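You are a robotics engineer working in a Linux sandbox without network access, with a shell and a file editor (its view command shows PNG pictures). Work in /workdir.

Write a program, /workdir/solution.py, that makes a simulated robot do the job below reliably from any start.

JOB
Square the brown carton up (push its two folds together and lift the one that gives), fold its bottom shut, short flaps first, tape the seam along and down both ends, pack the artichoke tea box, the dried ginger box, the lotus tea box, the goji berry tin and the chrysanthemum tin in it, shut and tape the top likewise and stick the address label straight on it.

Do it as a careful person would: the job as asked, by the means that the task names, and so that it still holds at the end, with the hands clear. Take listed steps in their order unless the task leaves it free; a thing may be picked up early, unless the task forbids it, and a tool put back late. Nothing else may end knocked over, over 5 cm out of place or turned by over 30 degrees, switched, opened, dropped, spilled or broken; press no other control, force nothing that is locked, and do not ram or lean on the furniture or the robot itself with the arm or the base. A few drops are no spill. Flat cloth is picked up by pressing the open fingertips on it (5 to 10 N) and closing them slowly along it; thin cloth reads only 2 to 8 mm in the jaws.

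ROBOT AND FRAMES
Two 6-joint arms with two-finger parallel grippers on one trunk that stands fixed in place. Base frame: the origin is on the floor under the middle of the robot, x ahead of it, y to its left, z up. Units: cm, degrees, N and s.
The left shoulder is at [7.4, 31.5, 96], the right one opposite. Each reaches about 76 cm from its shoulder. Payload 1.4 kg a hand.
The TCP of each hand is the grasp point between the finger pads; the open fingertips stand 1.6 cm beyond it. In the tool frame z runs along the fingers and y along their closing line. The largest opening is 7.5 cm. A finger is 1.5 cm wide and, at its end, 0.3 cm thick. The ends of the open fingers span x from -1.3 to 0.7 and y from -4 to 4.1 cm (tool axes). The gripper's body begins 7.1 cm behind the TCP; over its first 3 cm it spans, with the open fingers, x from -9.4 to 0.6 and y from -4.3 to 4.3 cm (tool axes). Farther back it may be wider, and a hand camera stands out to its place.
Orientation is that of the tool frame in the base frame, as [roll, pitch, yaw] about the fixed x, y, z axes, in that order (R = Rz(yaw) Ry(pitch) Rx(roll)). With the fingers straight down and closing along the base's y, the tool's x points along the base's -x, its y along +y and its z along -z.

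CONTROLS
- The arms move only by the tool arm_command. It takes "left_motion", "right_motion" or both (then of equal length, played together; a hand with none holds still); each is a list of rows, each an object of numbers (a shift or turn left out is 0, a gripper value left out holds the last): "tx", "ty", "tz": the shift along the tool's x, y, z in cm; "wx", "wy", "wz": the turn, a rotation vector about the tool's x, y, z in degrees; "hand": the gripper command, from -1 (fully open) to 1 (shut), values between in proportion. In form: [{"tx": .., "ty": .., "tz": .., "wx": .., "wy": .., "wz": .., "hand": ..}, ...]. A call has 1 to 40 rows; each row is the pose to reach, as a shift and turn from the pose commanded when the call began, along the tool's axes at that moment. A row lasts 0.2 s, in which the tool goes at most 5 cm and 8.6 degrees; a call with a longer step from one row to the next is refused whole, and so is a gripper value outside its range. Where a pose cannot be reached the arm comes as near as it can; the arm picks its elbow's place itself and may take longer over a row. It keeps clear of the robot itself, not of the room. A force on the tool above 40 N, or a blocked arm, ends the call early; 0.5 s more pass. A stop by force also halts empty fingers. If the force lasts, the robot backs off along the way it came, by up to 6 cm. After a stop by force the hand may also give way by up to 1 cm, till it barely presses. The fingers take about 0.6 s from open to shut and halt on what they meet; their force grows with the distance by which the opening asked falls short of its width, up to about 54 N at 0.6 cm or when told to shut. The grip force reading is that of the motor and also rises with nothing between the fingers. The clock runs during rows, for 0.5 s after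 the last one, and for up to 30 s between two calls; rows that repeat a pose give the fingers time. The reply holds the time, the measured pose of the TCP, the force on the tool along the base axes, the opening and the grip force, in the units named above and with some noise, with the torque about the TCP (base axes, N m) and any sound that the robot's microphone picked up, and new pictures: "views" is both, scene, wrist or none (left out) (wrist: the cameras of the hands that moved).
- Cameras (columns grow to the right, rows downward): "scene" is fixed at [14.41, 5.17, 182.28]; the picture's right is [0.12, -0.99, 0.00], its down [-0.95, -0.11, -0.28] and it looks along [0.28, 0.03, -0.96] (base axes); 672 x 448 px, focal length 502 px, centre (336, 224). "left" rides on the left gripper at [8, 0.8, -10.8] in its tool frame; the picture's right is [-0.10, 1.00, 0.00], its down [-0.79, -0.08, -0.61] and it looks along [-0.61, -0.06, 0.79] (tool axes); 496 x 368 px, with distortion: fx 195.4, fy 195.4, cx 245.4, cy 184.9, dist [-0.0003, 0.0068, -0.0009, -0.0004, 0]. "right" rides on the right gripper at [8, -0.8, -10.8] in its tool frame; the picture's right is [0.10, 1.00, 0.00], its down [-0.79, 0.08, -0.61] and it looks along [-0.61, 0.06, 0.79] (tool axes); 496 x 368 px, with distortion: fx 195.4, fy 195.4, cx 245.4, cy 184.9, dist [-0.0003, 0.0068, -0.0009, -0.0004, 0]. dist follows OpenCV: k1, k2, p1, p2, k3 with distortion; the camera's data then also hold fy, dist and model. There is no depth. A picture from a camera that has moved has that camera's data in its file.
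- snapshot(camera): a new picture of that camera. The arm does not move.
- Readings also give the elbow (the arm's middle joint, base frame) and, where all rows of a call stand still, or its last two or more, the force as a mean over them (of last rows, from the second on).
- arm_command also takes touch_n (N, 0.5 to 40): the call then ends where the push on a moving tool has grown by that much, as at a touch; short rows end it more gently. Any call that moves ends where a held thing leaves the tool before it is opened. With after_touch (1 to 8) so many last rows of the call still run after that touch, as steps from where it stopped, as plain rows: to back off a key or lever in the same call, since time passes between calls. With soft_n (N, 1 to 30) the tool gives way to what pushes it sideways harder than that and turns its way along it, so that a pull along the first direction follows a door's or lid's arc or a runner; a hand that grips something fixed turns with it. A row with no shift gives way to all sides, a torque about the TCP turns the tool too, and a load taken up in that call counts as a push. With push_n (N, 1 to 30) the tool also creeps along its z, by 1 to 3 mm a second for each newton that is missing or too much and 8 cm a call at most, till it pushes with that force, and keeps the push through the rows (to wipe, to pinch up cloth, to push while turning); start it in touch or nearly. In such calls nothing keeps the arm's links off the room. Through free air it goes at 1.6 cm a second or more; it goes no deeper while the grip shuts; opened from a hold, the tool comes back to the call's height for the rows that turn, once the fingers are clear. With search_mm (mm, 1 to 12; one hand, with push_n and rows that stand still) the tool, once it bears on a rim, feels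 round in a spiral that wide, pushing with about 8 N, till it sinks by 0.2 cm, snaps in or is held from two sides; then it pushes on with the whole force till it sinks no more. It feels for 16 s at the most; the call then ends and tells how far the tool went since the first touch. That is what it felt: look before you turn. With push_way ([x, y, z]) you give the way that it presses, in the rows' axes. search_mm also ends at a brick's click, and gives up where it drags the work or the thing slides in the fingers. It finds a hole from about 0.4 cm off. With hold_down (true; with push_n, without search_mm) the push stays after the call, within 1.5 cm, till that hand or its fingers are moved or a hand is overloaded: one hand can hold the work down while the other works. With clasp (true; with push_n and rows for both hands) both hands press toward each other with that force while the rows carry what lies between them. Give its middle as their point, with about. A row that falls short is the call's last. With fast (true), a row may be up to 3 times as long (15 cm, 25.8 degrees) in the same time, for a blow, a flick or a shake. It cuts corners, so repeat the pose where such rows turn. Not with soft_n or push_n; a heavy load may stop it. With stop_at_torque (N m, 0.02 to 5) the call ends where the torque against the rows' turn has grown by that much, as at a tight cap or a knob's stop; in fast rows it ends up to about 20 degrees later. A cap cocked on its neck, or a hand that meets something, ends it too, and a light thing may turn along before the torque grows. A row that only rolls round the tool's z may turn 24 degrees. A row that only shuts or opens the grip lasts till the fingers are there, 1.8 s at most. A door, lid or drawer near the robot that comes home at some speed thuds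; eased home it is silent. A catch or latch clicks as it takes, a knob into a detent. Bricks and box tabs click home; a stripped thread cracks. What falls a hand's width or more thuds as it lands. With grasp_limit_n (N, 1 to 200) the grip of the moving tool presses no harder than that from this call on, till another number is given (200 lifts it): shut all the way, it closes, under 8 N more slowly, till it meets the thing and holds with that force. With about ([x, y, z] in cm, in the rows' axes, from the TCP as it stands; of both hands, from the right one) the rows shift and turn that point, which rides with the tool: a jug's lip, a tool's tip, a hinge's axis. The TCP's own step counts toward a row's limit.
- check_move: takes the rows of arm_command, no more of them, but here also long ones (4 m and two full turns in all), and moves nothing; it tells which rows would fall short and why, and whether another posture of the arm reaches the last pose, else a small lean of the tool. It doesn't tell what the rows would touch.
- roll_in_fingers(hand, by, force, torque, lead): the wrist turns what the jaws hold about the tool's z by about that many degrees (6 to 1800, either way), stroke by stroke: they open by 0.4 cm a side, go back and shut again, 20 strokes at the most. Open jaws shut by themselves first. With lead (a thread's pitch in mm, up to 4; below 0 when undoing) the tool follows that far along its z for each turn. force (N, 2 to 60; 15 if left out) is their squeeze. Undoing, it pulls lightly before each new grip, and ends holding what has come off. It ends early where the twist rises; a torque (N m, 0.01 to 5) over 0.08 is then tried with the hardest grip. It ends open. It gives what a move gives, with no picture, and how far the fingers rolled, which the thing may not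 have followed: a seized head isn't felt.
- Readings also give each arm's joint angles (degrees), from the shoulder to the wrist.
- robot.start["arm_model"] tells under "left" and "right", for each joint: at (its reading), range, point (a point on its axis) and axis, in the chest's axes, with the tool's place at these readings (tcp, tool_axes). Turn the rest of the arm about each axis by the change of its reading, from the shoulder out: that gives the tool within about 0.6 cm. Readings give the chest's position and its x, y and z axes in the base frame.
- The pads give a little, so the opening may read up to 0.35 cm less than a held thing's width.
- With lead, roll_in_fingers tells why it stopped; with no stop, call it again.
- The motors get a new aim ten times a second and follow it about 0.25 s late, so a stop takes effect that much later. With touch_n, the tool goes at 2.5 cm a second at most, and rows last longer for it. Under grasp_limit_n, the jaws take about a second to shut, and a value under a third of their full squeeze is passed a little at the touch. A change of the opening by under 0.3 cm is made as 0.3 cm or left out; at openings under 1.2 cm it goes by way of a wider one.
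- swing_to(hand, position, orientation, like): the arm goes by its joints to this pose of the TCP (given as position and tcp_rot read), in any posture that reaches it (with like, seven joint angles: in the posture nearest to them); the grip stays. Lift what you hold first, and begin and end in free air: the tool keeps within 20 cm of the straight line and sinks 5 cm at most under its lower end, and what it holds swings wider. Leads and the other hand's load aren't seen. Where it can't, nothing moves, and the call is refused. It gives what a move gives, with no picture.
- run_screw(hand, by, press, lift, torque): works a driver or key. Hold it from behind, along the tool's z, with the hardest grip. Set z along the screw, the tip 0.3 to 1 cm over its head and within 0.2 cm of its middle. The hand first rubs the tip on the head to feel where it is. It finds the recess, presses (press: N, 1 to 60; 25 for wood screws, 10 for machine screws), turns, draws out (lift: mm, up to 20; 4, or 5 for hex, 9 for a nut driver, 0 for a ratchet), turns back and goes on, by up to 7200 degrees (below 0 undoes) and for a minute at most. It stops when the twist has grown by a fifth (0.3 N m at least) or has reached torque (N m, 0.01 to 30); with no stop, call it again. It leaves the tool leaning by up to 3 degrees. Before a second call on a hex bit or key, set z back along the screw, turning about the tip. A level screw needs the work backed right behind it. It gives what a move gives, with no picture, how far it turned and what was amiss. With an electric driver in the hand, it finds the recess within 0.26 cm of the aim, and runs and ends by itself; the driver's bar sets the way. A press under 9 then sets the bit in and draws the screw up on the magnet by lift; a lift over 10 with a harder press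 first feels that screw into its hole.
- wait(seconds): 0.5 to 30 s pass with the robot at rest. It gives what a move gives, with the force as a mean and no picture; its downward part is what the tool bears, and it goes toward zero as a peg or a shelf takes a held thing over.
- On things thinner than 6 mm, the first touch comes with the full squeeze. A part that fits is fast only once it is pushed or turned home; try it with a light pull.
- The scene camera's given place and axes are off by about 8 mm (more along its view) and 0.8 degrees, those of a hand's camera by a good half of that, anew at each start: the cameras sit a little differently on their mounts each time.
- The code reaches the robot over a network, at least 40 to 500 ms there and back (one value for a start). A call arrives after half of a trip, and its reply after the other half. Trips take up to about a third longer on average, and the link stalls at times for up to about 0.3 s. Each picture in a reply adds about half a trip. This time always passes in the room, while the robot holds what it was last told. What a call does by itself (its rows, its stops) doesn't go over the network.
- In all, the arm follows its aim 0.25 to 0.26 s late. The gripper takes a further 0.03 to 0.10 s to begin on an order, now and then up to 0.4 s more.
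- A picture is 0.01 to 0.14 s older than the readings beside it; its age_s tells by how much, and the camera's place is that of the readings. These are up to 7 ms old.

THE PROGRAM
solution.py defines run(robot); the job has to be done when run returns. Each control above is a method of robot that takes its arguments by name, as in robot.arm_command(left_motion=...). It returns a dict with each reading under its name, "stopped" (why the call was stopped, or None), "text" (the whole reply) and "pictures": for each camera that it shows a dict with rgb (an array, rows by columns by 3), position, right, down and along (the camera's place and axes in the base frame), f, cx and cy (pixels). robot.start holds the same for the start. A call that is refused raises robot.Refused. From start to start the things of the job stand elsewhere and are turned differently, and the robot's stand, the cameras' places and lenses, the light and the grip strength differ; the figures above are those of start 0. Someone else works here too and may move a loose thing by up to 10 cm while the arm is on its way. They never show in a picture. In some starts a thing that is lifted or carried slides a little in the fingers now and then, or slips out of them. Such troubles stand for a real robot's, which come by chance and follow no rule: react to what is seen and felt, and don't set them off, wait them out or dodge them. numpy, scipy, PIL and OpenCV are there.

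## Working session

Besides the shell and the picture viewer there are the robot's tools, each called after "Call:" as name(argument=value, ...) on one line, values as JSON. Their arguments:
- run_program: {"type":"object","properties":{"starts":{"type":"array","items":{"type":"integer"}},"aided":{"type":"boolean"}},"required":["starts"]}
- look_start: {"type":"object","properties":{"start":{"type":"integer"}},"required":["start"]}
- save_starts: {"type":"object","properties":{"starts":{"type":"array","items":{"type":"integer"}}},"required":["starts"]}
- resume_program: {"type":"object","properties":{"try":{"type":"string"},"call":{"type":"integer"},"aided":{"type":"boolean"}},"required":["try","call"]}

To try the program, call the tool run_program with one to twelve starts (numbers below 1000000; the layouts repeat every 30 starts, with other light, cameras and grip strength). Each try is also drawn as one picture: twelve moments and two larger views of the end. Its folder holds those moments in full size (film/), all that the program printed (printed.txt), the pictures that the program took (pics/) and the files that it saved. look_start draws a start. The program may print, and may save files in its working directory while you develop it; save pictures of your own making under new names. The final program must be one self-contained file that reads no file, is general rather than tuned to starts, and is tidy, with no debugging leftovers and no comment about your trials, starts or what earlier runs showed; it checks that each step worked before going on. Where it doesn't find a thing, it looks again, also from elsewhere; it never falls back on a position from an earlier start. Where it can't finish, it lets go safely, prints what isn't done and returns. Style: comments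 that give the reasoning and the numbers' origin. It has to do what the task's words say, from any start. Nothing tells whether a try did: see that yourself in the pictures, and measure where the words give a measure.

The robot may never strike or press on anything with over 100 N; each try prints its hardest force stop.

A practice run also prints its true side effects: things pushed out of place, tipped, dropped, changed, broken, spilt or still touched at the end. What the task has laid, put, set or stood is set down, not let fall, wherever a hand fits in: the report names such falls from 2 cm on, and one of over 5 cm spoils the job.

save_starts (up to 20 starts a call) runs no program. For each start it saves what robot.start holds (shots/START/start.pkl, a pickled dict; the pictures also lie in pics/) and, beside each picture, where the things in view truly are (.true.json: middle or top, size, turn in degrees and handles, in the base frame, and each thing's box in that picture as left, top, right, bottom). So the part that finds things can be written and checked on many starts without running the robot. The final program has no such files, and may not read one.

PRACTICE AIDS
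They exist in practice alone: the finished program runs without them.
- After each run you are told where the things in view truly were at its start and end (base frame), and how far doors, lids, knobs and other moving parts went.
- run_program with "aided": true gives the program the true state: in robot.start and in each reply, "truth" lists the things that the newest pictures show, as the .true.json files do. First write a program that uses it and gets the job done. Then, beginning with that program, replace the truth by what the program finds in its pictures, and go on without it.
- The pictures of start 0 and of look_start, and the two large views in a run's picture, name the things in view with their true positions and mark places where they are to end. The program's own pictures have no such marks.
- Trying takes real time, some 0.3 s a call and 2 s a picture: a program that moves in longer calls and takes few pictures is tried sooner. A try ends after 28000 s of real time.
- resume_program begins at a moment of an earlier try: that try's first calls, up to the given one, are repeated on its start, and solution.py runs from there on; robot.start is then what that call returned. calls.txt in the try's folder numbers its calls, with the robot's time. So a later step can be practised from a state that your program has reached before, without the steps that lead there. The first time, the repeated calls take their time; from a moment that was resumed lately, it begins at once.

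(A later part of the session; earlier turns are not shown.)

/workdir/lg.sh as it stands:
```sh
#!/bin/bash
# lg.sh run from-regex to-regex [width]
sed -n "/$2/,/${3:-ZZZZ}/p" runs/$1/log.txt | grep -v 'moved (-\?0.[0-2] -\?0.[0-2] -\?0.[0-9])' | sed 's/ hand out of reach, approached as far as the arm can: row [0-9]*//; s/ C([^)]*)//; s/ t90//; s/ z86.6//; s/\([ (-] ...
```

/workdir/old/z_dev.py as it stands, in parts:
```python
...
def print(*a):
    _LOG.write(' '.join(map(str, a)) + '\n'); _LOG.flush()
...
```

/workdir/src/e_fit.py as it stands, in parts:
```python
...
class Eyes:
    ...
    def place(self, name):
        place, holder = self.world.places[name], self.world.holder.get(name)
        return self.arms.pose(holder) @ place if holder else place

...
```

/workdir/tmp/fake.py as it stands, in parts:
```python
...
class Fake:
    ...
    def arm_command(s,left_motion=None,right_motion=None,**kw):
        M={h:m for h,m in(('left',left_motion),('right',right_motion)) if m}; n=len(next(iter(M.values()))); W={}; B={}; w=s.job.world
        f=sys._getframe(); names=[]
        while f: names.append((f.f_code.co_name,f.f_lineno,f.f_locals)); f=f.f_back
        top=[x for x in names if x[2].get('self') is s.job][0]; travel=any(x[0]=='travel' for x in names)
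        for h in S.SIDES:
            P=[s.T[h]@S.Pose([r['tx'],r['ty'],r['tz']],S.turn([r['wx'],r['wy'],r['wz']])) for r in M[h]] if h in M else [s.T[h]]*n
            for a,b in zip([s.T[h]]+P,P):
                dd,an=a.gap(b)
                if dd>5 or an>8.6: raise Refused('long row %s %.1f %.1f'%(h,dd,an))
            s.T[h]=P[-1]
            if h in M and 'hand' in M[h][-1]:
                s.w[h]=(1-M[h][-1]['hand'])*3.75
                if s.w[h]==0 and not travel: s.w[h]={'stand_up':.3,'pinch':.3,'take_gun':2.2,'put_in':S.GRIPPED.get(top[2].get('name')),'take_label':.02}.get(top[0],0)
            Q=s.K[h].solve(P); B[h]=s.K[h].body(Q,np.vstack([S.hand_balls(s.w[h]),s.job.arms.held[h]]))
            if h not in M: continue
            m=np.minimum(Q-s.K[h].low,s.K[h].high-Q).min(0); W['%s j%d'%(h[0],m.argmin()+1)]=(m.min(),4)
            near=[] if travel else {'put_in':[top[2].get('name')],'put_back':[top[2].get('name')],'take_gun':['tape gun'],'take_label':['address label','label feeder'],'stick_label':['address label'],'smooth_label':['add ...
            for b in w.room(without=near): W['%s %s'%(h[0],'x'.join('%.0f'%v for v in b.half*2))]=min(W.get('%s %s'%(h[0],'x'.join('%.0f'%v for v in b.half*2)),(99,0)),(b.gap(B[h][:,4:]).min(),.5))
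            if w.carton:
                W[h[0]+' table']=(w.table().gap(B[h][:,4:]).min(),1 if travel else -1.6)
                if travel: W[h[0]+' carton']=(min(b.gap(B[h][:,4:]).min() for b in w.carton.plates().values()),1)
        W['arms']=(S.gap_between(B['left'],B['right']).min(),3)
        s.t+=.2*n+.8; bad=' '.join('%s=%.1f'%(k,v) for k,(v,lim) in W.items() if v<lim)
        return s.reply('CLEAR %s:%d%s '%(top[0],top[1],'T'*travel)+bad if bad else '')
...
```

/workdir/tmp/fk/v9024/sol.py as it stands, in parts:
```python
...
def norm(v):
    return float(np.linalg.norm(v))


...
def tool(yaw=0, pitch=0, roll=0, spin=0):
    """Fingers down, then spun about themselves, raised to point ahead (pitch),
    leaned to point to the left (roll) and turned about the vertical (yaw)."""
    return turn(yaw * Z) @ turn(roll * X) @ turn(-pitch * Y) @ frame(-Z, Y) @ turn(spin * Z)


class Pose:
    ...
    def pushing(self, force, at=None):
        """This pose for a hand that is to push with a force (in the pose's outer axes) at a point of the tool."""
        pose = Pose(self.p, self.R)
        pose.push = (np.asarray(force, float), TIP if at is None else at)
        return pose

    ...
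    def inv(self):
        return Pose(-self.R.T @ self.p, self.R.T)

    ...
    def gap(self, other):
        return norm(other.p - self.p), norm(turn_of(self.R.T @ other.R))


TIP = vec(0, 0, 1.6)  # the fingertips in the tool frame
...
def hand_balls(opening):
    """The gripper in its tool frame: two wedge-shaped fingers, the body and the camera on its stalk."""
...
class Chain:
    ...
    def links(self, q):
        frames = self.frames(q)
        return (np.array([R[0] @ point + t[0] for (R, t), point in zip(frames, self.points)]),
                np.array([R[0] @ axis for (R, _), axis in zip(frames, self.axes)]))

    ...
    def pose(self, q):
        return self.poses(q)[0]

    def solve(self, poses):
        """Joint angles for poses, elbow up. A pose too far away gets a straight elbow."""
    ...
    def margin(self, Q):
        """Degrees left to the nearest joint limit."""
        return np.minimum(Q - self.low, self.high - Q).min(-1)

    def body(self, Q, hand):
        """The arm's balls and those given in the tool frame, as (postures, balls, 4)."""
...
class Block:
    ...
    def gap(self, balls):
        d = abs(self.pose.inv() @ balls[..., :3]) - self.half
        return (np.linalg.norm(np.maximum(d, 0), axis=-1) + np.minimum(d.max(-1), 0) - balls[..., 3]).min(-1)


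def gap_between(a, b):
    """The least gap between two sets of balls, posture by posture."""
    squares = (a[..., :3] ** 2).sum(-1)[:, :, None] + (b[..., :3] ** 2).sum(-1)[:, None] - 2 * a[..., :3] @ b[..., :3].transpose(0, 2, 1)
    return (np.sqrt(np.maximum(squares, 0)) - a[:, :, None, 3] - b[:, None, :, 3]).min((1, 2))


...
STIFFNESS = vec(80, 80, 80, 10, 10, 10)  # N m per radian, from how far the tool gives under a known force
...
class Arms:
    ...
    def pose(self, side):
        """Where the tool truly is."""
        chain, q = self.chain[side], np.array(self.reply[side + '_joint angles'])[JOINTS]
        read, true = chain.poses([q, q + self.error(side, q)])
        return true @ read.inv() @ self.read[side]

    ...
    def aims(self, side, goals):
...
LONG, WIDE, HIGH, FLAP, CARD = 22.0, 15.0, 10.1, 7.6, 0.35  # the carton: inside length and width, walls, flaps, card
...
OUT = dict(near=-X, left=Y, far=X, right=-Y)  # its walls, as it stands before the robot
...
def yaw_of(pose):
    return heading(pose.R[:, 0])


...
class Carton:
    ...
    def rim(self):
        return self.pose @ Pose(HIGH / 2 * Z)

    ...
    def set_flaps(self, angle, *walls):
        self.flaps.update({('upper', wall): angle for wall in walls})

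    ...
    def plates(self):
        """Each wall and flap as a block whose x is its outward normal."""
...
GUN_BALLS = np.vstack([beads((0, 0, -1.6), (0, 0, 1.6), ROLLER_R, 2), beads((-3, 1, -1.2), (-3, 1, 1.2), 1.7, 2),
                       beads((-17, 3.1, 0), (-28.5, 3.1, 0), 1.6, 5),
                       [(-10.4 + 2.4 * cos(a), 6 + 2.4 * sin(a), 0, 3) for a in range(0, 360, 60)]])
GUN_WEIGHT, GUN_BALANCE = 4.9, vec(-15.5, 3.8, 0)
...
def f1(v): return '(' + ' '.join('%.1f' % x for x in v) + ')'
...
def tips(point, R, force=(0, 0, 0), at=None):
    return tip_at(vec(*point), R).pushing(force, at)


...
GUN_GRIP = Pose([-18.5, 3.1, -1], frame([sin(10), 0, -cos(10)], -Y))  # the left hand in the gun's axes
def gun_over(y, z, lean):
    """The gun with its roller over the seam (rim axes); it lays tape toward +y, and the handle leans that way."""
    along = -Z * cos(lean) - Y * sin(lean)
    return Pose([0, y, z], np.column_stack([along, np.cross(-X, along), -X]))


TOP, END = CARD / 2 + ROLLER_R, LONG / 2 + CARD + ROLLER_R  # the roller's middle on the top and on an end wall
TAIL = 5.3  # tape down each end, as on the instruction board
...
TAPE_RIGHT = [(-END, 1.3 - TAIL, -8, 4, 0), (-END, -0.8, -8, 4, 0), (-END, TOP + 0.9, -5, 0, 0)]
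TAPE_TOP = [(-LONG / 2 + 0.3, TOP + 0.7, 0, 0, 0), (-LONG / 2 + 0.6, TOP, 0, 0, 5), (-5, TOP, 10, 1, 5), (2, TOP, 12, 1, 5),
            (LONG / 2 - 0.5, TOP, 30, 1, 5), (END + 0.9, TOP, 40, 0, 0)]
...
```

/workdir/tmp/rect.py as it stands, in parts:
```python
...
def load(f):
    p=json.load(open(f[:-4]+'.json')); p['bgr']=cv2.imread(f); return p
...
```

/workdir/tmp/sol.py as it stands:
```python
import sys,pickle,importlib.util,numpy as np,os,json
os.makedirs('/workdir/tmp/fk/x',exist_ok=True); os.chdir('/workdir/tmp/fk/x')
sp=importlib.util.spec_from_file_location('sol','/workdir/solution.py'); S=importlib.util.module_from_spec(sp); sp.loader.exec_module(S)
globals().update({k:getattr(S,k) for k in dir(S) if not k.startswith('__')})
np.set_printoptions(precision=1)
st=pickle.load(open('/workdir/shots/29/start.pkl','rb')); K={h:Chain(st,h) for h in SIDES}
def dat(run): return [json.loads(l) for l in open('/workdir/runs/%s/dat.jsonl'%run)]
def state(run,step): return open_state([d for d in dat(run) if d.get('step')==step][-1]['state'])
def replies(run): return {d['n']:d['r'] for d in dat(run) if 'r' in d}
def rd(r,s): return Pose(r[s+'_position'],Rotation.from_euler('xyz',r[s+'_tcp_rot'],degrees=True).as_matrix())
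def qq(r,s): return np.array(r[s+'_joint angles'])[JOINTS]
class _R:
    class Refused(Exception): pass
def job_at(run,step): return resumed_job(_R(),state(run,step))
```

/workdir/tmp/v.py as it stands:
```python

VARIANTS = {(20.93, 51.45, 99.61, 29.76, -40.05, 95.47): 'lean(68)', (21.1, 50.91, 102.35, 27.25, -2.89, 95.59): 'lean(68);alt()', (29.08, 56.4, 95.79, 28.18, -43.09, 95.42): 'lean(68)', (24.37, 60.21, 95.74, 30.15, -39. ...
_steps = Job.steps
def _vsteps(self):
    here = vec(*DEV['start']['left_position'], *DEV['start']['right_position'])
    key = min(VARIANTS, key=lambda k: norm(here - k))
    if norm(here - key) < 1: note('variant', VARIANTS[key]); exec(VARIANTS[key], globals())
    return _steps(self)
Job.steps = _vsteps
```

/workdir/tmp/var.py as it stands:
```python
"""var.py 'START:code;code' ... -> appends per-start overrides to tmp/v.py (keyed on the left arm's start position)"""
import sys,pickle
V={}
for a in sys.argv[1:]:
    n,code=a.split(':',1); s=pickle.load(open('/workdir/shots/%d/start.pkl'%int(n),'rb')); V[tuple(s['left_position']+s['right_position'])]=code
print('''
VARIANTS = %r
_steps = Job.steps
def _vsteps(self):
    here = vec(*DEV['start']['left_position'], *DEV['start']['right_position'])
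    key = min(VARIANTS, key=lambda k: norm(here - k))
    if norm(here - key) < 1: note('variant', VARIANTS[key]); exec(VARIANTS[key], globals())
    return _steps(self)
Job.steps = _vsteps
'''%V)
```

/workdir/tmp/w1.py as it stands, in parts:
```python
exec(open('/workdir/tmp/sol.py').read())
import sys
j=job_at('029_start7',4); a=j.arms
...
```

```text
truly, at the start (base frame, cm): brown carton middle [41.6, -0.1, 74.2], turned -81.0 degrees; artichoke tea box middle [65.1, 30.6, 76.8], turned -88.0 degrees; brown carton inside top [37.2, -0.7, 81.8], turned -81.0 degrees; dried ginger box middle [57.7, 30.4, 76.8], turned -88.0 degrees; lotus tea box middle [50.4, 30.1, 76.8], turned -88.0 degrees; goji berry tin middle [63.3, 19.8, 76.8], turned -88.0 degrees; chrysanthemum tin middle [53.3, 19.4, 76.8], turned -88.0 degrees; address label middle [52.9, -33.4, 81.5], turned -113.0 degrees; brown carton right bottom flap middle [36.1, -19.6, 74.4], turned to -0.0 degrees (shut 90.0, open 0.0); label feeder middle [55.3, -34.5, 77.7], turned -113.0 degrees; brown carton back bottom flap middle [35.1, -16.2, 75.1], turned to 0.0 degrees (shut 90.0, open 0.0); red tape gun middle [38.8, 30.2, 76.9], turned -91.0 degrees; brown carton back wall middle [43.9, -14.9, 75.1], turned to 178.0 degrees (shut 90.0, open 0.0); brown carton back top flap middle [52.7, -13.5, 75.1], turned to 0.0 degrees (shut 90.0, open 0.0)
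truly, at the end (base frame, cm): brown carton middle [37.1, 7.5, 86.6], turned -130.0 degrees; artichoke tea box middle [65.1, 30.6, 76.8], turned -88.0 degrees; brown carton inside top [43.0, 2.5, 91.1], turned -130.0 degrees; dried ginger box middle [57.8, 30.4, 76.8], turned -88.0 degrees; lotus tea box middle [50.4, 30.1, 76.8], turned -88.0 degrees; goji berry tin middle [63.3, 19.8, 76.8], turned -88.0 degrees; chrysanthemum tin middle [53.3, 19.4, 76.8], turned -88.0 degrees; address label middle [52.9, -33.4, 81.5], turned -113.0 degrees; brown carton right bottom flap middle [38.2, -3.3, 91.4], turned to 88.4 degrees (shut 90.0, open 0.0); brown carton front bottom flap middle [39.5, 5.5, 94.0], turned to 52.8 degrees (shut 90.0, open 0.0); brown carton right wall middle [35.6, -6.2, 86.6], turned to 88.2 degrees (shut 90.0, open 0.0); brown carton back bottom flap middle [46.3, -0.8, 94.0], turned to 52.7 degrees (shut 90.0, open 0.0); brown carton left bottom flap middle [47.5, 8.1, 91.4], turned to 88.4 degrees (shut 90.0, open 0.0); brown carton back wall middle [48.6, -2.8, 86.6], turned to 91.8 degrees (shut 90.0, open 0.0); brown carton right top flap middle [35.6, -6.2, 78.2], turned to 0.0 degrees (shut 90.0, open 0.0); brown carton left wall middle [50.1, 10.9, 86.6], turned to 88.2 degrees (shut 90.0, open 0.0)
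truly, parts that move: brown carton right bottom flap turns from 90 (shut) to 0 (open) degrees: -0 at the start, -0.3 to 128.9 on the way, 88.4 at the end; brown carton back bottom flap turns from 90 (shut) to 0 (open) degrees: 0 at the start, -21.4 to 90.1 on the way, 52.7 at the end; brown carton back wall turns from 90 (shut) to 0 (open) degrees: 178 at the start, 45 to 178 on the way, 91.8 at the end; brown carton back top flap turns from 90 (shut) to 0 (open) degrees: 0 at the start, 0 to 3.4 on the way, 3.4 at the end; brown carton front bottom flap turns from 90 (shut) to 0 (open) degrees: 0 at the start, -1 to 90.3 on the way, 52.8 at the end; brown carton right wall turns from 90 (shut) to 0 (open) degrees: 2 at the start, 2 to 135 on the way, 88.2 at the end; brown carton left wall turns from 90 (shut) to 0 (open) degrees: 2 at the start, 2 to 109.4 on the way, 88.2 at the end; brown carton left top flap turns from 90 (shut) to 0 (open) degrees: 0 at the start, 0 to 3.8 on the way, 1.5 at the end

start 26: the program ran to its end; ended at 583 s after 369 calls; force stops 0; side effects: artichoke tea box was let fall 4 cm into its place; picture: runs/031_start26/film.png
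truly, at the start (base frame, cm): brown carton middle [46.8, 1.0, 74.2], turned -90.0 degrees; artichoke tea box middle [65.0, 31.5, 76.8], turned -90.0 degrees; brown carton inside top [42.3, 1.0, 81.8], turned -90.0 degrees; dried ginger box middle [57.6, 31.5, 76.8], turned -90.0 degrees; lotus tea box middle [50.2, 31.5, 76.8], turned -90.0 degrees; goji berry tin middle [62.8, 20.7, 76.8], turned -90.0 degrees; chrysanthemum tin middle [52.8, 20.7, 76.8], turned -90.0 degrees; address label middle [57.7, -31.5, 81.5], turned -90.0 degrees; brown carton front bottom flap middle [37.9, 1.0, 74.2], turned to 0.0 degrees (shut 90.0, open 0.0); brown carton left bottom flap middle [38.3, 4.5, 74.8], turned to 0.0 degrees (shut 90.0, open 0.0); brown carton back bottom flap middle [37.9, -14.0, 75.1], turned to 0.0 degrees (shut 90.0, open 0.0); brown carton left wall middle [46.8, 4.5, 74.8], turned to 2.0 degrees (shut 90.0, open 0.0); brown carton back wall middle [46.8, -14.0, 75.1], turned to 178.0 degrees (shut 90.0, open 0.0); brown carton left top flap middle [55.3, 4.5, 74.8], turned to 0.0 degrees (shut 90.0, open 0.0); brown carton front top flap middle [55.7, 1.0, 74.2], turned to 0.0 degrees (shut 90.0, open 0.0); brown carton back top flap middle [55.7, -14.0, 75.1], turned to 0.0 degrees (shut 90.0, open 0.0)
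truly, at the end (base frame, cm): brown carton middle [47.5, -5.7, 79.2], turned -132.0 degrees; artichoke tea box middle [73.8, 26.5, 76.8], turned -178.0 degrees; brown carton inside top [41.8, -0.6, 74.8], turned -132.0 degrees; dried ginger box middle [41.5, -7.5, 76.7], turned -136.0 degrees; lotus tea box middle [47.7, 1.7, 76.7], turned 51.0 degrees; goji berry tin middle [35.9, -3.4, 76.7], turned 115.0 degrees; chrysanthemum tin middle [39.6, 0.8, 76.4], turned 96.0 degrees; address label middle [57.7, -31.5, 81.5], turned -90.0 degrees; red tape gun middle [38.8, 30.8, 76.9], turned -109.0 degrees; brown carton right top flap middle [34.2, -9.1, 87.7], turned to -0.8 degrees (shut 90.0, open 0.0); brown carton right wall middle [34.2, -9.1, 79.2], turned to 88.3 degrees (shut 90.0, open 0.0)
truly, parts that move: brown carton front bottom flap turns from 90 (shut) to 0 (open) degrees: 0 at the start, 0 to 90.3 on the way, 90 at the end; brown carton left bottom flap turns from 90 (shut) to 0 (open) degrees: 0 at the start, 0 to 129.5 on the way, 89.7 at the end; brown carton back bottom flap turns from 90 (shut) to 0 (open) degrees: 0 at the start, -21.5 to 90.3 on the way, 90 at the end; brown carton left wall turns from 90 (shut) to 0 (open) degrees: 2 at the start, 2 to 112.7 on the way, 88.3 at the end; brown carton back wall turns from 90 (shut) to 0 (open) degrees: 178 at the start, 45 to 178 on the way, 91.7 at the end; brown carton left top flap turns from 90 (shut) to 0 (open) degrees: 0 at the start, -1.2 to 3.1 on the way, -1.2 at the end; brown carton front top flap turns from 90 (shut) to 0 (open) degrees: 0 at the start, -18.8 to 4.3 on the way, -7.8 at the end; brown carton back top flap turns from 90 (shut) to 0 (open) degrees: 0 at the start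, -0.9 to 5.5 on the way, -0.9 at the end

start 13: the program ran to its end; ended at 587 s after 365 calls; force stops 0; side effects: none; picture: runs/031_start13/film.png
truly, at the start (base frame, cm): brown carton middle [31.6, 4.8, 74.2], turned -83.0 degrees; artichoke tea box middle [55.3, 35.0, 76.8], turned -91.0 degrees; brown carton inside top [27.2, 4.2, 81.8], turned -83.0 degrees; dried ginger box middle [47.9, 35.1, 76.8], turned -91.0 degrees; lotus tea box middle [40.5, 35.2, 76.8], turned -91.0 degrees; goji berry tin middle [52.9, 24.3, 76.8], turned -91.0 degrees; chrysanthemum tin middle [42.9, 24.4, 76.8], turned -91.0 degrees; address label middle [45.8, -30.6, 81.5], turned -83.0 degrees; brown carton front bottom flap middle [22.8, 3.7, 74.2], turned to 0.0 degrees (shut 90.0, open 0.0); brown carton left bottom flap middle [22.7, 7.2, 74.8], turned to 0.0 degrees (shut 90.0, open 0.0); brown carton back bottom flap middle [24.7, -11.2, 75.1], turned to 0.0 degrees (shut 90.0, open 0.0); brown carton left wall middle [31.2, 8.3, 74.8], turned to 2.0 degrees (shut 90.0, open 0.0); brown carton back wall middle [33.5, -10.1, 75.1], turned to 178.0 degrees (shut 90.0, open 0.0); brown carton front top flap middle [40.4, 5.9, 74.2], turned to 0.0 degrees (shut 90.0, open 0.0); brown carton left top flap middle [39.6, 9.4, 74.8], turned to 0.0 degrees (shut 90.0, open 0.0); brown carton back top flap middle [42.3, -8.9, 75.1], turned to 0.0 degrees (shut 90.0, open 0.0)
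truly, at the end (base frame, cm): brown carton middle [47.5, -0.1, 79.2], turned -127.0 degrees; artichoke tea box middle [42.3, 11.1, 76.7], turned 51.0 degrees; brown carton inside top [41.3, 4.5, 74.8], turned -127.0 degrees; dried ginger box middle [41.4, -2.7, 76.7], turned 50.0 degrees; lotus tea box middle [47.5, 6.8, 76.7], turned 59.0 degrees; goji berry tin middle [35.1, 0.5, 76.7], turned 134.0 degrees; chrysanthemum tin middle [38.4, 5.2, 76.3], turned 141.0 degrees; address label middle [45.8, -30.6, 81.5], turned -83.0 degrees; red tape gun middle [29.7, 34.6, 76.9], turned -89.0 degrees; brown carton back top flap middle [34.9, 8.9, 88.1], turned to -1.0 degrees (shut 90.0, open 0.0); label feeder middle [48.4, -30.3, 77.7], turned -83.0 degrees; brown carton left top flap middle [47.9, 13.4, 87.7], turned to -0.1 degrees (shut 90.0, open 0.0); herb order board middle [48.0, 30.1, 74.4], turned -91.0 degrees; brown carton back wall middle [35.0, 8.8, 79.2], turned to 91.1 degrees (shut 90.0, open 0.0); brown carton left wall middle [47.9, 13.4, 79.2], turned to 88.9 degrees (shut 90.0, open 0.0)
truly, parts that move: brown carton front bottom flap turns from 90 (shut) to 0 (open) degrees: 0 at the start, -0.3 to 90.3 on the way, 90 at the end; brown carton left bottom flap turns from 90 (shut) to 0 (open) degrees: 0 at the start, 0 to 126.4 on the way, 89.7 at the end; brown carton back bottom flap turns from 90 (shut) to 0 (open) degrees: 0 at the start, -21.3 to 90.3 on the way, 90 at the end; brown carton left wall turns from 90 (shut) to 0 (open) degrees: 2 at the start, 2 to 118.1 on the way, 88.9 at the end; brown carton back wall turns from 90 (shut) to 0 (open) degrees: 178 at the start, 45 to 178 on the way, 91.1 at the end; brown carton front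 top flap turns from 90 (shut) to 0 (open) degrees: 0 at the start, -17.2 to 3 on the way, -8.5 at the end; brown carton left top flap turns from 90 (shut) to 0 (open) degrees: 0 at the start, -0.1 to 5.5 on the way, -0.1 at the end; brown carton back top flap turns from 90 (shut) to 0 (open) degrees: 0 at the start, -1 to 2.3 on the way, -1 at the end
```

```bash
cd /workdir; cat > tr.sh <<'E'
#!/bin/bash
# tr.sh RUN : steps and troubles of each start
for d in runs/$1_start*; do echo -n "${d##*start}: "; grep -E "^== |TROUBLE|GAVE|Error|tape ok|^variant|label off" $d/log.txt | sed -E 's/^== ([0-9]+|end)[^:]*: call ([0-9]+), clock ([0-9]+).*/[\1 c\2 t\3]/; s/TROUBLE /!/; s/the //g; s/^variant //' | tr '\n' ' ' | sed 's/\[0 c1 t[0-9]*\] \[1 c[0-9]* t[0-9]*\] //'; echo; done
E
chmod +x tr.sh; ./tr.sh 031
```

```text
0: lean(68) [2 c39 t63] [3 c54 t85] [4 c116 t173] !an arm was held up tape ok False [5 c163 t247] [6 c190 t275] [7 c205 t299] !carton is not as expected !artichoke tea box does not stay in place !an arm was held up GAVE UP an arm was held up clock 516 
1: lean(84) [2 c59 t94] [3 c74 t119] [4 c136 t219] !an arm was held up tape ok False [5 c183 t304] [6 c210 t338] [7 c225 t366] !artichoke tea box has slipped out [8 c339 t581] !carton is not as expected [9 c414 t706] tape ok True [10 c457 t806] !label is still on feeder !an arm cannot get where it has to go !an arm cannot get where it has to go GAVE UP an arm cannot get where it has to go clock 883 
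13: lean(68) [2 c59 t87] [3 c74 t112] [4 c136 t208] !an arm was held up tape ok False [5 c183 t289] [6 c210 t321] [7 c225 t348] [8 c316 t516] !carton is not as expected !carton is not as expected !an arm cannot get where it has to go GAVE UP an arm cannot get where it has to go clock 587 
17: lean(68) [2 c69 t100] [3 c84 t126] [4 c147 t228] !an arm was held up tape ok False [5 c194 t312] [6 c221 t346] [7 c236 t373] !lotus tea box does not stay in place [8 c355 t589] [9 c417 t687] !carton has moved !an arm was held up tape ok False [10 c512 t850] !label is still on feeder !an arm cannot get where it has to go     if r.get('clock', 0) > globals().get('LIMIT', 1500): raise RuntimeError('out of time') RuntimeError: out of time 
18: lean(76) [2 c39 t70] [3 c54 t96] [4 c116 t196] !tape gun is not between fingers !an arm was held up tape ok False [5 c196 t339] [6 c223 t373] [7 c238 t400] !artichoke tea box is not between fingers !an arm cannot get where it has to go !an arm cannot get where it has to go GAVE UP an arm cannot get where it has to go clock 604 
19: lean(84);alt() [2 c39 t61] [3 c54 t84] [4 c116 t169] !tape gun is not between fingers !carton is not as expected !carton is not as expected GAVE UP carton is not as expected clock 209 
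2: lean(76);alt() [2 c39 t73] [3 c54 t99] [4 c117 t202] !an arm was held up tape ok False [5 c165 t290] !carton has not tipped over !carton is not as expected !an arm cannot get where it has to go GAVE UP an arm cannot get where it has to go clock 422 
21: lean(76);alt() [2 c69 t96] [3 c84 t121] [4 c146 t214] !an arm was held up tape ok False [5 c193 t294] [6 c220 t325] [7 c235 t348] [8 c333 t512] [9 c395 t606] tape ok False [10 c437 t699] !label is still on feeder !an arm cannot get where it has to go !an arm cannot get where it has to go GAVE UP an arm cannot get where it has to go clock 769 
24: lean(68);alt() [2 c39 t70] [3 c54 t96] [4 c116 t195] tape ok True [5 c158 t292] [6 c185 t327] [7 c200 t352] !carton is not as expected [8 c314 t569] [9 c376 t668] !tape does not hold flaps !an arm was held up tape ok False [10 c480 t857] [11 c507 t897] !carton is not as expected !carton is not as expected !carton is not as expected GAVE UP carton is not as expected clock 931 
26: lean(84);alt() [2 c39 t70] [3 c54 t96] [4 c116 t193] !an arm was held up tape ok False [5 c163 t276] [6 c190 t310] [7 c205 t334] !artichoke tea box has slipped out !an arm cannot get where it has to go !an arm cannot get where it has to go GAVE UP an arm cannot get where it has to go clock 583 
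4: lean(76) [2 c69 t92] [3 c84 t116] [4 c146 t207] tape ok False [5 c188 t297] [6 c215 t327] [7 c230 t352] !chrysanthemum tin is not between fingers !chrysanthemum tin has slipped out [8 c364 t573] [9 c426 t664] tape ok True [10 c468 t754] !label is still on feeder !label is still on feeder !an arm cannot get where it has to go GAVE UP an arm cannot get where it has to go clock 839 
7: lean(68);alt() [2 c39 t73] [3 c54 t100] [4 c116 t204] !an arm was held up tape ok False [5 c163 t292] [6 c190 t328] [7 c205 t354] [8 c296 t532] [9 c358 t637] tape ok False [10 c400 t739] !carton has moved !carton has moved !carton has moved GAVE UP carton has moved clock 799 
```

```bash
cd /workdir; ./lg.sh 031_start0 '== 4' '== 5' 230; ./lg.sh 031_start24 '== 4' '== 5' 200; for s in 1 13 17 18 2 21 26 7; do echo -n "$s: "; grep -B2 "held up" runs/031_start$s/log.txt | grep ">>" | head -1| cut -c1-250; done
```

```text
== 4 taping the bottom: call 116, clock 173, cpu 22.9
119  see tape g q0.95/170  (34.5 19.9 76.9 -91.0) D(-.3 .2 .0 0)
126  see carton q0.83/201  (45.1 1.8 -38.8) sh89 f[90,90,90,90] D(-.2 -.1 .8) 
129  see tape g q0.74/110  slid(.1 -.1 .2 -.3 -.3 -.1)
   >> 130  heard: rip
130 roller |l(-.2 .1 -.8) |r(.2 .3 .4) w3.21 D(-.2 -.1 .8)  (-.5 2.3 1.2)
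   >> 131  heard: rip, rip, snap
135  see carton q0.80/201  (45.1 1.6 -39.3) sh88 f[90,90,88,90] D(-.3 .0 1.3) 
139  see carton q0.82/178  (45.0 1.5 -38.4) sh89 f[90,90,90,90] D(-.3 .2 .4) 
142  see tape g q0.55/138 0/2 slid(.0 0 .3 .1 -.2 .4)
   >> 144  left (row 7: the arm would meet the other arm; short by 2.2 cm and .0 degrees)
TROUBLE an arm was held up
158  see carton q0.71/309  (45.1 .7 -40.1) sh89 f[90,90,90,90] D(-.2 .3 .1) 
place view ease 5.3
place view ease 5.4
162  see carton q0.75/433  (45.2 .7 -40.5) sh89 f[90,90,90,90] D(-.2 .2 .5) 
tape 0000000999900000069999 011011 000000
tape ok False
== 5 laying it on its side: call 163, clock 247, cpu 35.2
== 4 taping the bottom: call 116, clock 195, cpu 23.0
119  see tape g q0.83/187  (34.0 14.9 76.9 -88.2) D(-1.3 1.4 .0 -7.8)
126  see carton q0.78/228  (45.4 2.7 -39.1) sh90 f[90,90,90,90] D(0 .8 2.1) 
129  see tape g q0.80/132  slid(-.4 -.1 .7 .0 -2.2 .0)
130 roller |l(-.2 .2 -.8) |r(.6 .3 .5) w3.19 D(0 .8 2.1)  (-.6 2.3 1.2)
   >> 131  heard: rip, rip, snap
135  see carton q0.72/223  (45.4 2.7 -38.9) sh90 f[90,90,90,90] D(.0 .6 1.9) 
139  see carton q0.71/206  (45.6 2.8 -38.3) sh90 f[90,90,90,90] D(-.1 .5 1.3) 
142  see tape g q0.62/169  slid(-.6 -.1 .7 -.3 -3.2 .5)
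   >> 144  heard: rip, rip
145 roller |l(.1 -.1 -.1) |r(.3 .0 .0) D(.1 .8 .4)  (.1 -10.5 1.3)
   >> 146  heard: rip, rip, rip, rip, rip
146 top |l(.0 1.2 -2.6) |r(.3 .0 .0) D(.1 .8 .4)  (-.3 12.2 -1.7)
   >> 147  heard: rip, snap
147 taped |l(.1 .3 .1) |r(.3 .0 .1) D(0 .8 .4) 
place view ease 5.1
place view ease 4.8
157  see carton q0.72/472  (45.7 2.8 -39.2) sh90 f[88,90,90,90] D(-.1 .7 1.2) 
tape 9999999999999999888999 999999 999999
tape ok True
== 5 laying it on its side: call 158, clock 292, cpu 33.6
1:    >> 164  left hand out of reach, approached as far as the arm can: row 6 (row 6: the arm would meet the other arm; short by 0.5 cm and 1.0 degrees)
13:    >> 164  left hand out of reach, approached as far as the arm can: row 6 (row 6: the arm would meet the other arm; short by 0.5 cm and 1.0 degrees)
17:    >> 175  left hand out of reach, approached as far as the arm can: row 6 (row 6: the arm would meet the other arm; short by 2.4 cm and 5.0 degrees)
18:    >> 177  left hand out of reach, approached as far as the arm can: row 8 (row 8: the arm would meet the other arm; short by 2.5 cm and 0.0 degrees)
2:    >> 145 stopped in row 8 (left hand): the arm was blocked; the commanded pose is now the measured one left hand out of reach, approached as far as the arm can: row 7 (row 7: the arm would meet the other arm; short by 1.8 cm and 0.0 degrees)
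21:    >> 174  left hand out of reach, approached as far as the arm can: row 7 (row 7: the arm would meet the other arm; short by 2.3 cm and 0.0 degrees)
26:    >> 144  left hand out of reach, approached as far as the arm can: row 8 (row 8: the arm would meet the other arm; short by 1.1 cm and 0.0 degrees)
7:    >> 144  left hand out of reach, approached as far as the arm can: row 5 (row 5: the arm would meet the other arm; short by 0.4 cm and 1.0 degrees) the right forearm leant on something, up to 5 N
```

```bash
cd /workdir; cat > tmp/b4.py <<'E'
exec(open('/workdir/tmp/sol.py').read())
gun=np.vstack([hand_balls(2.2), np.c_[GUN_GRIP.inv() @ GUN_BALLS[:, :3], GUN_BALLS[:, 3]]]); hb=hand_balls(0)
for s,step in [(s,4) for s in (0,1,13,17,18,2,21,26,7,24,4)]+[(s,9) for s in (1,17,21,24,4,7)]:
    run='031_start%d'%s; j=job_at(run,step); a=j.arms; D=dat(run); n0=state(run,step)['n']; n1=state(run,step+1)['n']
    R=[d for d in D if 'r' in d and n0<d['n']<n1]
    bad=[d for d in R if any('other arm' in e for e in d['extra'])]
    # call of first strip move: the one after the brace landing
    import re
    L=open('/workdir/runs/%s/log.txt'%run).read()
    ns=[int(m) for m in re.findall(r'(\d+)  see tape g\S* q\S+ \S* ?slid',L) if n0<int(m)<n1]
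    n=ns[-1]+2 if not bad else bad[0]['n']; RR=replies(run); r=RR[n]
    ql,qr=qq(r,'left'),qq(r,'right')
    # commanded: add the modelled bends
    k=a.chain['left']; kr=a.chain['right']
    def bend(k,q,loads):
        now=k.pose(q); P,A=k.links(q); return sum(np.degrees(np.cross(A,(now@at-P)/100)@f/STIFFNESS) for f,at in loads)
    qrc=qr+bend(kr,qr,[(-10*Z,TIP)]); qlc=ql+bend(k,ql,[(GUN_WEIGHT*Z,GUN_GRIP.inv()@GUN_BALANCE)])
    o='%2d/%d %s'%(s,step,'HALT' if bad else 'ok  ')
    if not bad:
        c=j.carton; c.set_flaps(90,*OUT); a.load['left']=GUN_WEIGHT*Z, GUN_GRIP.inv()@GUN_BALANCE
        P=[c.rim@(gun_over(y,z,l)@GUN_GRIP) for y,z,l,_,_ in TAPE_RIGHT[:2]]; qlc=k.solve(a.aims('left',P)); ql=k.solve(P)
    for A,B in ((ql,qr),(qlc,qrc)):
        LB=k.body(A,gun); b=kr.body(B,hb)[0]; best=(99,)
        for l in LB:
            d=np.linalg.norm(l[:,None,:3]-b[None,:,:3],axis=2)-l[:,None,3]-b[None,:,3]; u,w=np.unravel_index(d.argmin(),d.shape); best=min(best,(d.min(),u-len(l),w,f1(l[u,:3]),f1(b[w,:3])))
        o+=' | %.1f (%d,%d) %s %s'%best
    print(o,f1(qr))
E
python3 tmp/b4.py
```

```text
 0/4 HALT | 2.8 (-30,5) (33.7 -15.9 115.1) (34.5 -23.3 116.5) | -0.4 (-4,4) (30.7 -18.5 112.9) (31.9 -23.9 116.6) (13.2 44.4 70.5 47.4 30.1 -18.3)
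 1/4 HALT | 2.1 (-30,5) (35.3 -15.3 114.5) (35.5 -22.1 115.7) | -0.9 (-4,4) (32.3 -17.7 112.1) (32.7 -22.8 115.5) (15.0 48.7 62.3 55.6 29.0 -25.2)
13/4 HALT | 2.0 (-30,5) (34.1 -15.7 115.3) (34.6 -22.4 116.3) | -1.0 (-4,4) (30.9 -18.2 113.0) (32.0 -23.1 116.4) (14.9 45.5 68.4 50.1 29.9 -24.9)
17/4 HALT | 1.4 (-4,3) (29.1 -19.5 109.9) (26.7 -26.8 114.4) | -1.1 (-5,3) (29.8 -20.6 112.5) (27.7 -26.6 113.3) (8.8 45.9 66.7 56.7 28.5 -34.4)
18/4 HALT | 2.6 (-30,6) (36.8 -16.4 112.6) (40.6 -22.7 113.8) | -0.1 (-4,5) (34.2 -18.2 110.1) (37.6 -23.4 113.1) (11.9 51.2 58.0 57.6 28.1 -25.1)
 2/4 HALT | 4.3 (-30,5) (32.5 -16.1 111.8) (35.7 -23.6 115.7) | -0.0 (-4,3) (29.6 -18.5 109.4) (28.1 -25.2 112.4) (12.2 48.2 63.6 52.4 25.8 -23.0)
21/4 HALT | 2.1 (-30,5) (33.4 -12.9 115.2) (34.7 -19.7 115.7) | -1.0 (-4,4) (30.6 -15.7 112.3) (32.0 -20.6 115.5) (19.8 48.8 61.7 56.5 29.5 -28.1)
26/4 HALT | 3.3 (-30,6) (34.5 -15.6 112.8) (39.0 -22.1 114.6) | 0.8 (-4,5) (31.8 -17.7 110.2) (36.2 -22.8 114.2) (13.5 46.4 66.9 48.6 27.1 -23.9)
 7/4 HALT | 1.2 (-4,3) (31.2 -17.2 109.1) (27.4 -24.0 113.0) | -2.2 (-4,4) (31.7 -18.1 113.7) (32.9 -22.5 115.2) (15.7 49.9 59.8 61.1 29.0 -29.4)
24/4 ok   | 2.8 (-30,5) (33.7 -15.0 114.0) (34.7 -22.2 116.2) | -0.3 (-4,5) (31.9 -17.1 111.7) (35.8 -21.9 114.3) (15.2 45.9 67.6 43.7 29.5 -17.4)
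 4/4 ok   | 3.4 (-30,5) (32.9 -16.5 114.0) (33.6 -24.1 117.1) | 1.6 (-4,5) (30.5 -18.2 110.4) (34.7 -23.8 115.4) (12.1 41.1 76.6 43.8 28.9 -14.5)
 1/9 ok   | 3.3 (-7,4) (27.5 -13.7 116.5) (30.3 -22.1 116.8) | 2.3 (-30,5) (30.6 -15.1 110.5) (34.2 -20.9 112.3) (17.9 42.8 91.6 23.4 30.4 -14.7)
17/9 HALT | 4.4 (-4,2) (29.8 -18.9 102.7) (24.9 -28.5 107.7) | 0.5 (-4,3) (30.7 -20.4 107.3) (30.4 -28.1 109.8) (4.5 55.4 67.1 60.7 28.2 -47.4)
21/9 ok   | 4.4 (-7,4) (29.0 -10.9 116.5) (31.0 -20.7 115.9) | 2.9 (-30,5) (31.2 -12.5 110.8) (35.0 -19.2 111.3) (20.4 46.5 85.1 24.3 31.0 -15.7)
24/9 HALT | 2.5 (-30,5) (38.8 -13.6 107.3) (39.8 -20.7 108.4) | -0.8 (-4,4) (35.7 -16.3 104.8) (36.7 -21.6 107.8) (15.3 67.6 42.5 64.0 28.2 -35.9)
 4/9 ok   | 4.3 (-7,4) (26.5 -14.4 116.5) (29.5 -23.8 117.6) | 3.0 (-13,14) (32.1 -13.5 85.4) (35.4 -19.1 83.9) (14.8 39.0 99.2 20.0 29.5 -10.5)
 7/9 ok   | 4.8 (-7,4) (26.5 -13.5 116.5) (29.0 -23.5 117.8) | 1.3 (-15,14) (33.6 -14.4 85.2) (35.5 -18.1 83.4) (15.9 37.7 102.0 10.4 32.6 -5.9)
```

```bash
cd /workdir; cat tmp/pics.py; python3 tmp/pics.py 031_start7 140-146
```

```text
"""pics.py RUN N1 N2 ... -> file names of the pictures taken at those calls"""
import sys,json,glob
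run=sys.argv[1]; D=[json.loads(l) for l in open('/workdir/runs/%s/dat.jsonl'%run)]
P=[d for d in D if 'pic' in d]; F=sorted(glob.glob('/workdir/runs/%s/pics/*.png'%run))
F=[f for f in F if not f.split('/')[-1].startswith('000_')]
m={d['n']:f for d,f in zip(P,F)}
for a in sys.argv[2:]:
    if '-' in a: lo,hi=map(int,a.split('-')); print(*[f for n,f in m.items() if lo<=n<=hi])
    else: print(m[int(a)])
/workdir/runs/031_start7/pics/162_scene.png /workdir/runs/031_start7/pics/163_left.png /workdir/runs/031_start7/pics/164_right.png /workdir/runs/031_start7/pics/167_scene.png
```

```bash
cd /workdir; cat > tmp/b5.py <<'E'
exec(open('/workdir/tmp/sol.py').read())
gun=np.vstack([hand_balls(2.2), np.c_[GUN_GRIP.inv() @ GUN_BALLS[:, :3], GUN_BALLS[:, 3]]]); hb=hand_balls(0)
ST=[(-LONG/2,TOP+2.5,12,0,0),(-END-1.7,TOP+1,6,0,0),(-END-1.7,-1,0,0,0),(-END-1.7,.8-TAIL,-8,0,0),(-END,.8-TAIL,-8,4,0),(-END,-.8,-8,4,0),(-END,TOP+1.2,2,0,0),(-LONG/2+.3,TOP+1,6,0,0),(-LONG/2+.6,TOP,6,0,5)]+TAPE_TOP
cases=[]
for s,step in [(s,4) for s in (0,1,13,17,18,2,21,26,7,24,4)]+[(s,9) for s in (1,17,21,24,4,7)]:
    j=job_at('031_start%d'%s,step); a=j.arms; c=j.carton; a.load['left']=GUN_WEIGHT*Z, GUN_GRIP.inv()@GUN_BALANCE
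    g=GUN_GRIP.inv(); P=[c.rim@(gun_over(y,z,l)@GUN_GRIP).pushing((0,o,-d),g.p) for y,z,l,o,d in ST]; k=a.chain['left']
    cases.append((s,step,j,k.body(k.solve(P),gun),k.body(k.solve(a.aims('left',P)),gun)))
C=[(yaw,pitch,y,spin) for yaw in (108,116,124,132,140) for pitch in (55,63,71) for y in (-8,-6,-3.5,-1) for spin in (20,50,75)]
S=[]
for s,step,j,LT,LC in cases:
    a=j.arms; k=a.chain['right']; c=j.carton; P=[c.rim@tips((6.3,y,.35),tool(yaw,pitch,0,spin),-10*Z) for yaw,pitch,y,spin in C]
    Q=k.solve(P); QC=k.solve(a.aims('right',P)); B=k.body(Q,hb); BC=k.body(QC,hb)
    gt=np.array([gap_between(np.repeat(l[None],len(B),0),B) for l in LT]); gc=np.array([gap_between(np.repeat(l[None],len(B),0),BC) for l in LC])
    room=np.min([b.gap(B[:,4:]) for b in j.world.room(['tape gun'])],0); m=np.minimum(k.margin(Q),k.margin(QC))/4
    own=np.array([c.plates()['upper','far'].gap(np.c_[p@hb[hb[:,2]<-3,:3],hb[hb[:,2]<-3,3]]) for p in P])
    sc=np.min([gt.min(0)-.5,gc.min(0),room,m,own+2.5],0); S.append(sc); i=sc.argmax(); i0=C.index((132,63,-3.5,50))
    print(s,step,f1([*c.place.p[:2],yaw_of(c.place)]),C[i],'%.1f'%sc[i],'t%.1f c%.1f r%.1f m%.1f o%.1f'%(gt[:,i].min(),gc[:,i].min(),room[i],m[i],own[i]),'| old t',f1(gt[:,i0]),'c',f1(gc[:,i0]))
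S=np.array(S); o=np.argsort(-(S.min(0)+S.mean(0)))[:8]
for i in o: print(C[i],'%.1f %.1f'%(S[:,i].min(),S[:,i].mean()))
E
python3 tmp/b5.py
```

```text
0 4 (45.2 1.5 -40.6) (132, 71, -8, 75) 3.3 t3.8 c3.7 r12.4 m4.4 o2.5 | old t (5.8 6.2 6.1 4.2 5.2 5.2 6.5 6.0 6.2 3.4 5.7 12.9) c (2.7 0.8 2.6 2.9 3.6 3.7 1.4 2.5 5.0 6.2 7.7 15.8)
1 4 (44.3 2.1 -35.1) (132, 71, -8, 75) 2.8 t3.8 c2.8 r9.8 m4.3 o2.5 | old t (5.8 5.1 5.3 2.8 3.8 4.0 5.3 6.0 6.2 3.3 5.6 12.9) c (2.0 -0.2 1.7 2.2 3.6 3.8 0.3 1.9 5.1 5.9 7.6 16.0)
13 4 (44.3 2.1 -35.8) (132, 71, -8, 75) 2.6 t3.8 c2.6 r9.1 m4.3 o2.5 | old t (5.8 5.3 5.5 3.0 4.0 4.2 5.5 6.0 6.2 3.4 5.6 12.9) c (2.0 -0.3 1.4 1.9 3.5 3.5 0.1 1.7 5.0 6.2 7.7 15.6)
17 4 (45.1 -2.0 -39.8) (132, 71, -8, 50) 1.7 t3.7 c1.7 r8.6 m4.3 o2.6 | old t (5.8 5.0 5.0 2.8 3.7 3.7 5.3 6.0 6.2 3.4 5.6 12.9) c (0.9 -0.8 0.1 1.7 4.0 3.7 -0.1 0.8 4.5 5.6 6.9 14.5)
18 4 (46.8 1.0 -35.9) (132, 71, -8, 75) 3.3 t3.8 c3.3 r13.7 m4.3 o2.4 | old t (5.2 4.2 4.5 2.3 3.4 3.7 4.8 5.7 6.2 3.3 5.6 12.9) c (2.7 -0.0 1.2 1.4 3.9 4.2 0.5 2.4 5.7 6.8 8.4 16.7)
2 4 (45.4 2.8 -36.2) (132, 71, -8, 50) 2.4 t3.7 c2.4 r10.2 m4.3 o2.6 | old t (5.8 5.4 5.4 3.1 4.2 4.5 5.7 6.0 6.2 3.4 5.6 12.9) c (2.8 -0.5 -0.4 0.5 4.1 3.1 0.2 1.8 4.3 6.1 8.1 16.1)
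21 4 (41.4 6.0 -31.3) (132, 71, -8, 75) 3.3 t3.8 c3.4 r10.3 m4.3 o2.4 | old t (5.8 5.6 5.7 3.3 4.4 4.6 5.8 6.0 6.2 3.4 5.6 12.9) c (2.5 0.5 2.6 3.3 4.8 4.8 1.0 2.4 5.4 6.4 7.6 16.0)
26 4 (44.8 2.5 -37.1) (132, 71, -8, 75) 3.3 t3.8 c3.9 r13.1 m4.3 o2.5 | old t (5.8 5.6 5.8 3.4 4.5 4.7 5.9 6.0 6.2 3.4 5.6 12.9) c (3.4 1.0 2.0 2.9 4.3 4.7 1.5 2.9 5.2 6.7 8.6 16.8)
7 4 (42.4 2.1 -30.9) (124, 71, -8, 75) 1.0 t2.0 c1.0 r10.6 m4.4 o2.1 | old t (5.3 4.3 4.3 1.7 2.8 3.0 4.6 6.0 6.2 3.4 5.6 12.9) c (0.1 -2.2 -0.9 0.4 3.4 3.0 -1.4 -0.4 3.2 5.4 7.3 15.3)
24 4 (45.4 2.8 -39.0) (132, 71, -8, 75) 3.3 t3.8 c3.4 r12.9 m4.4 o2.5 | old t (5.8 6.2 6.1 4.1 5.1 5.3 6.4 6.0 6.2 3.4 5.6 12.9) c (2.9 0.8 2.2 2.7 3.1 3.4 1.4 2.5 4.4 5.8 7.5 16.1)
4 4 (44.8 1.0 -40.1) (140, 71, -8, 75) 3.3 t3.8 c3.4 r8.7 m3.7 o2.8 | old t (5.8 6.0 6.1 3.9 4.9 4.9 6.2 6.0 6.2 3.4 5.6 12.9) c (4.1 2.3 3.9 3.6 3.4 4.5 2.8 3.9 6.1 6.2 9.1 17.3)
1 9 (40.4 3.3 -37.0) (140, 71, -1, 20) 3.5 t4.0 c3.5 r4.5 m4.4 o2.7 | old t (5.8 6.5 6.1 6.3 6.1 5.6 6.5 6.0 6.2 3.4 5.6 12.9) c (3.9 3.6 3.9 2.6 2.9 3.4 3.6 2.7 4.6 5.4 7.5 16.2)
17 9 (44.2 -2.2 -50.9) (140, 71, -8, 75) 3.3 t3.8 c3.8 r6.6 m4.3 o2.8 | old t (5.8 6.5 6.2 6.3 6.1 6.5 6.5 6.0 6.2 3.4 5.7 12.9) c (4.4 4.1 4.2 3.4 2.4 2.9 4.1 4.5 3.8 5.1 7.2 15.7)
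21 9 (41.6 6.4 -36.0) (140, 71, -8, 75) 3.3 t3.8 c3.6 r5.1 m4.3 o2.8 | old t (5.8 6.5 6.2 6.3 6.1 5.9 6.5 6.0 6.2 3.4 5.6 12.9) c (3.9 3.4 4.2 3.3 3.7 4.0 3.5 3.6 4.8 6.0 7.4 16.1)
24 9 (43.5 3.0 -34.1) (132, 71, -8, 75) 2.9 t3.8 c2.9 r7.1 m4.3 o2.5 | old t (5.8 6.0 5.3 4.4 5.0 4.1 6.2 6.0 6.2 3.4 5.6 12.9) c (2.2 1.3 2.7 2.6 3.0 3.4 1.7 2.2 4.2 5.6 7.2 16.1)
4 9 (40.6 1.7 -41.1) (140, 71, -1, 50) 3.6 t4.1 c4.1 r6.6 m4.4 o2.9 | old t (5.8 6.5 6.1 6.3 6.1 6.3 6.5 6.0 6.2 3.4 5.6 12.9) c (4.1 4.5 4.0 3.3 2.9 4.2 3.6 3.0 5.8 5.7 8.8 17.2)
7 9 (40.8 2.4 -41.9) (140, 71, -1, 20) 3.4 t4.0 c3.4 r6.2 m4.6 o2.7 | old t (5.8 6.5 6.2 6.3 6.1 6.5 6.5 6.0 6.2 3.4 5.6 12.9) c (3.7 3.6 4.7 1.8 3.0 2.8 3.6 3.8 3.7 5.5 7.5 16.1)
(132, 71, -8, 75) 0.5 2.7
(132, 71, -8, 50) 0.6 2.4
(132, 63, -8, 75) 0.3 2.4
(124, 71, -8, 75) 1.0 1.5
(132, 63, -8, 50) -0.1 1.8
(132, 71, -6, 50) -0.4 2.0
(132, 71, -6, 75) -0.5 2.0
(124, 71, -8, 50) 0.1 1.4
```

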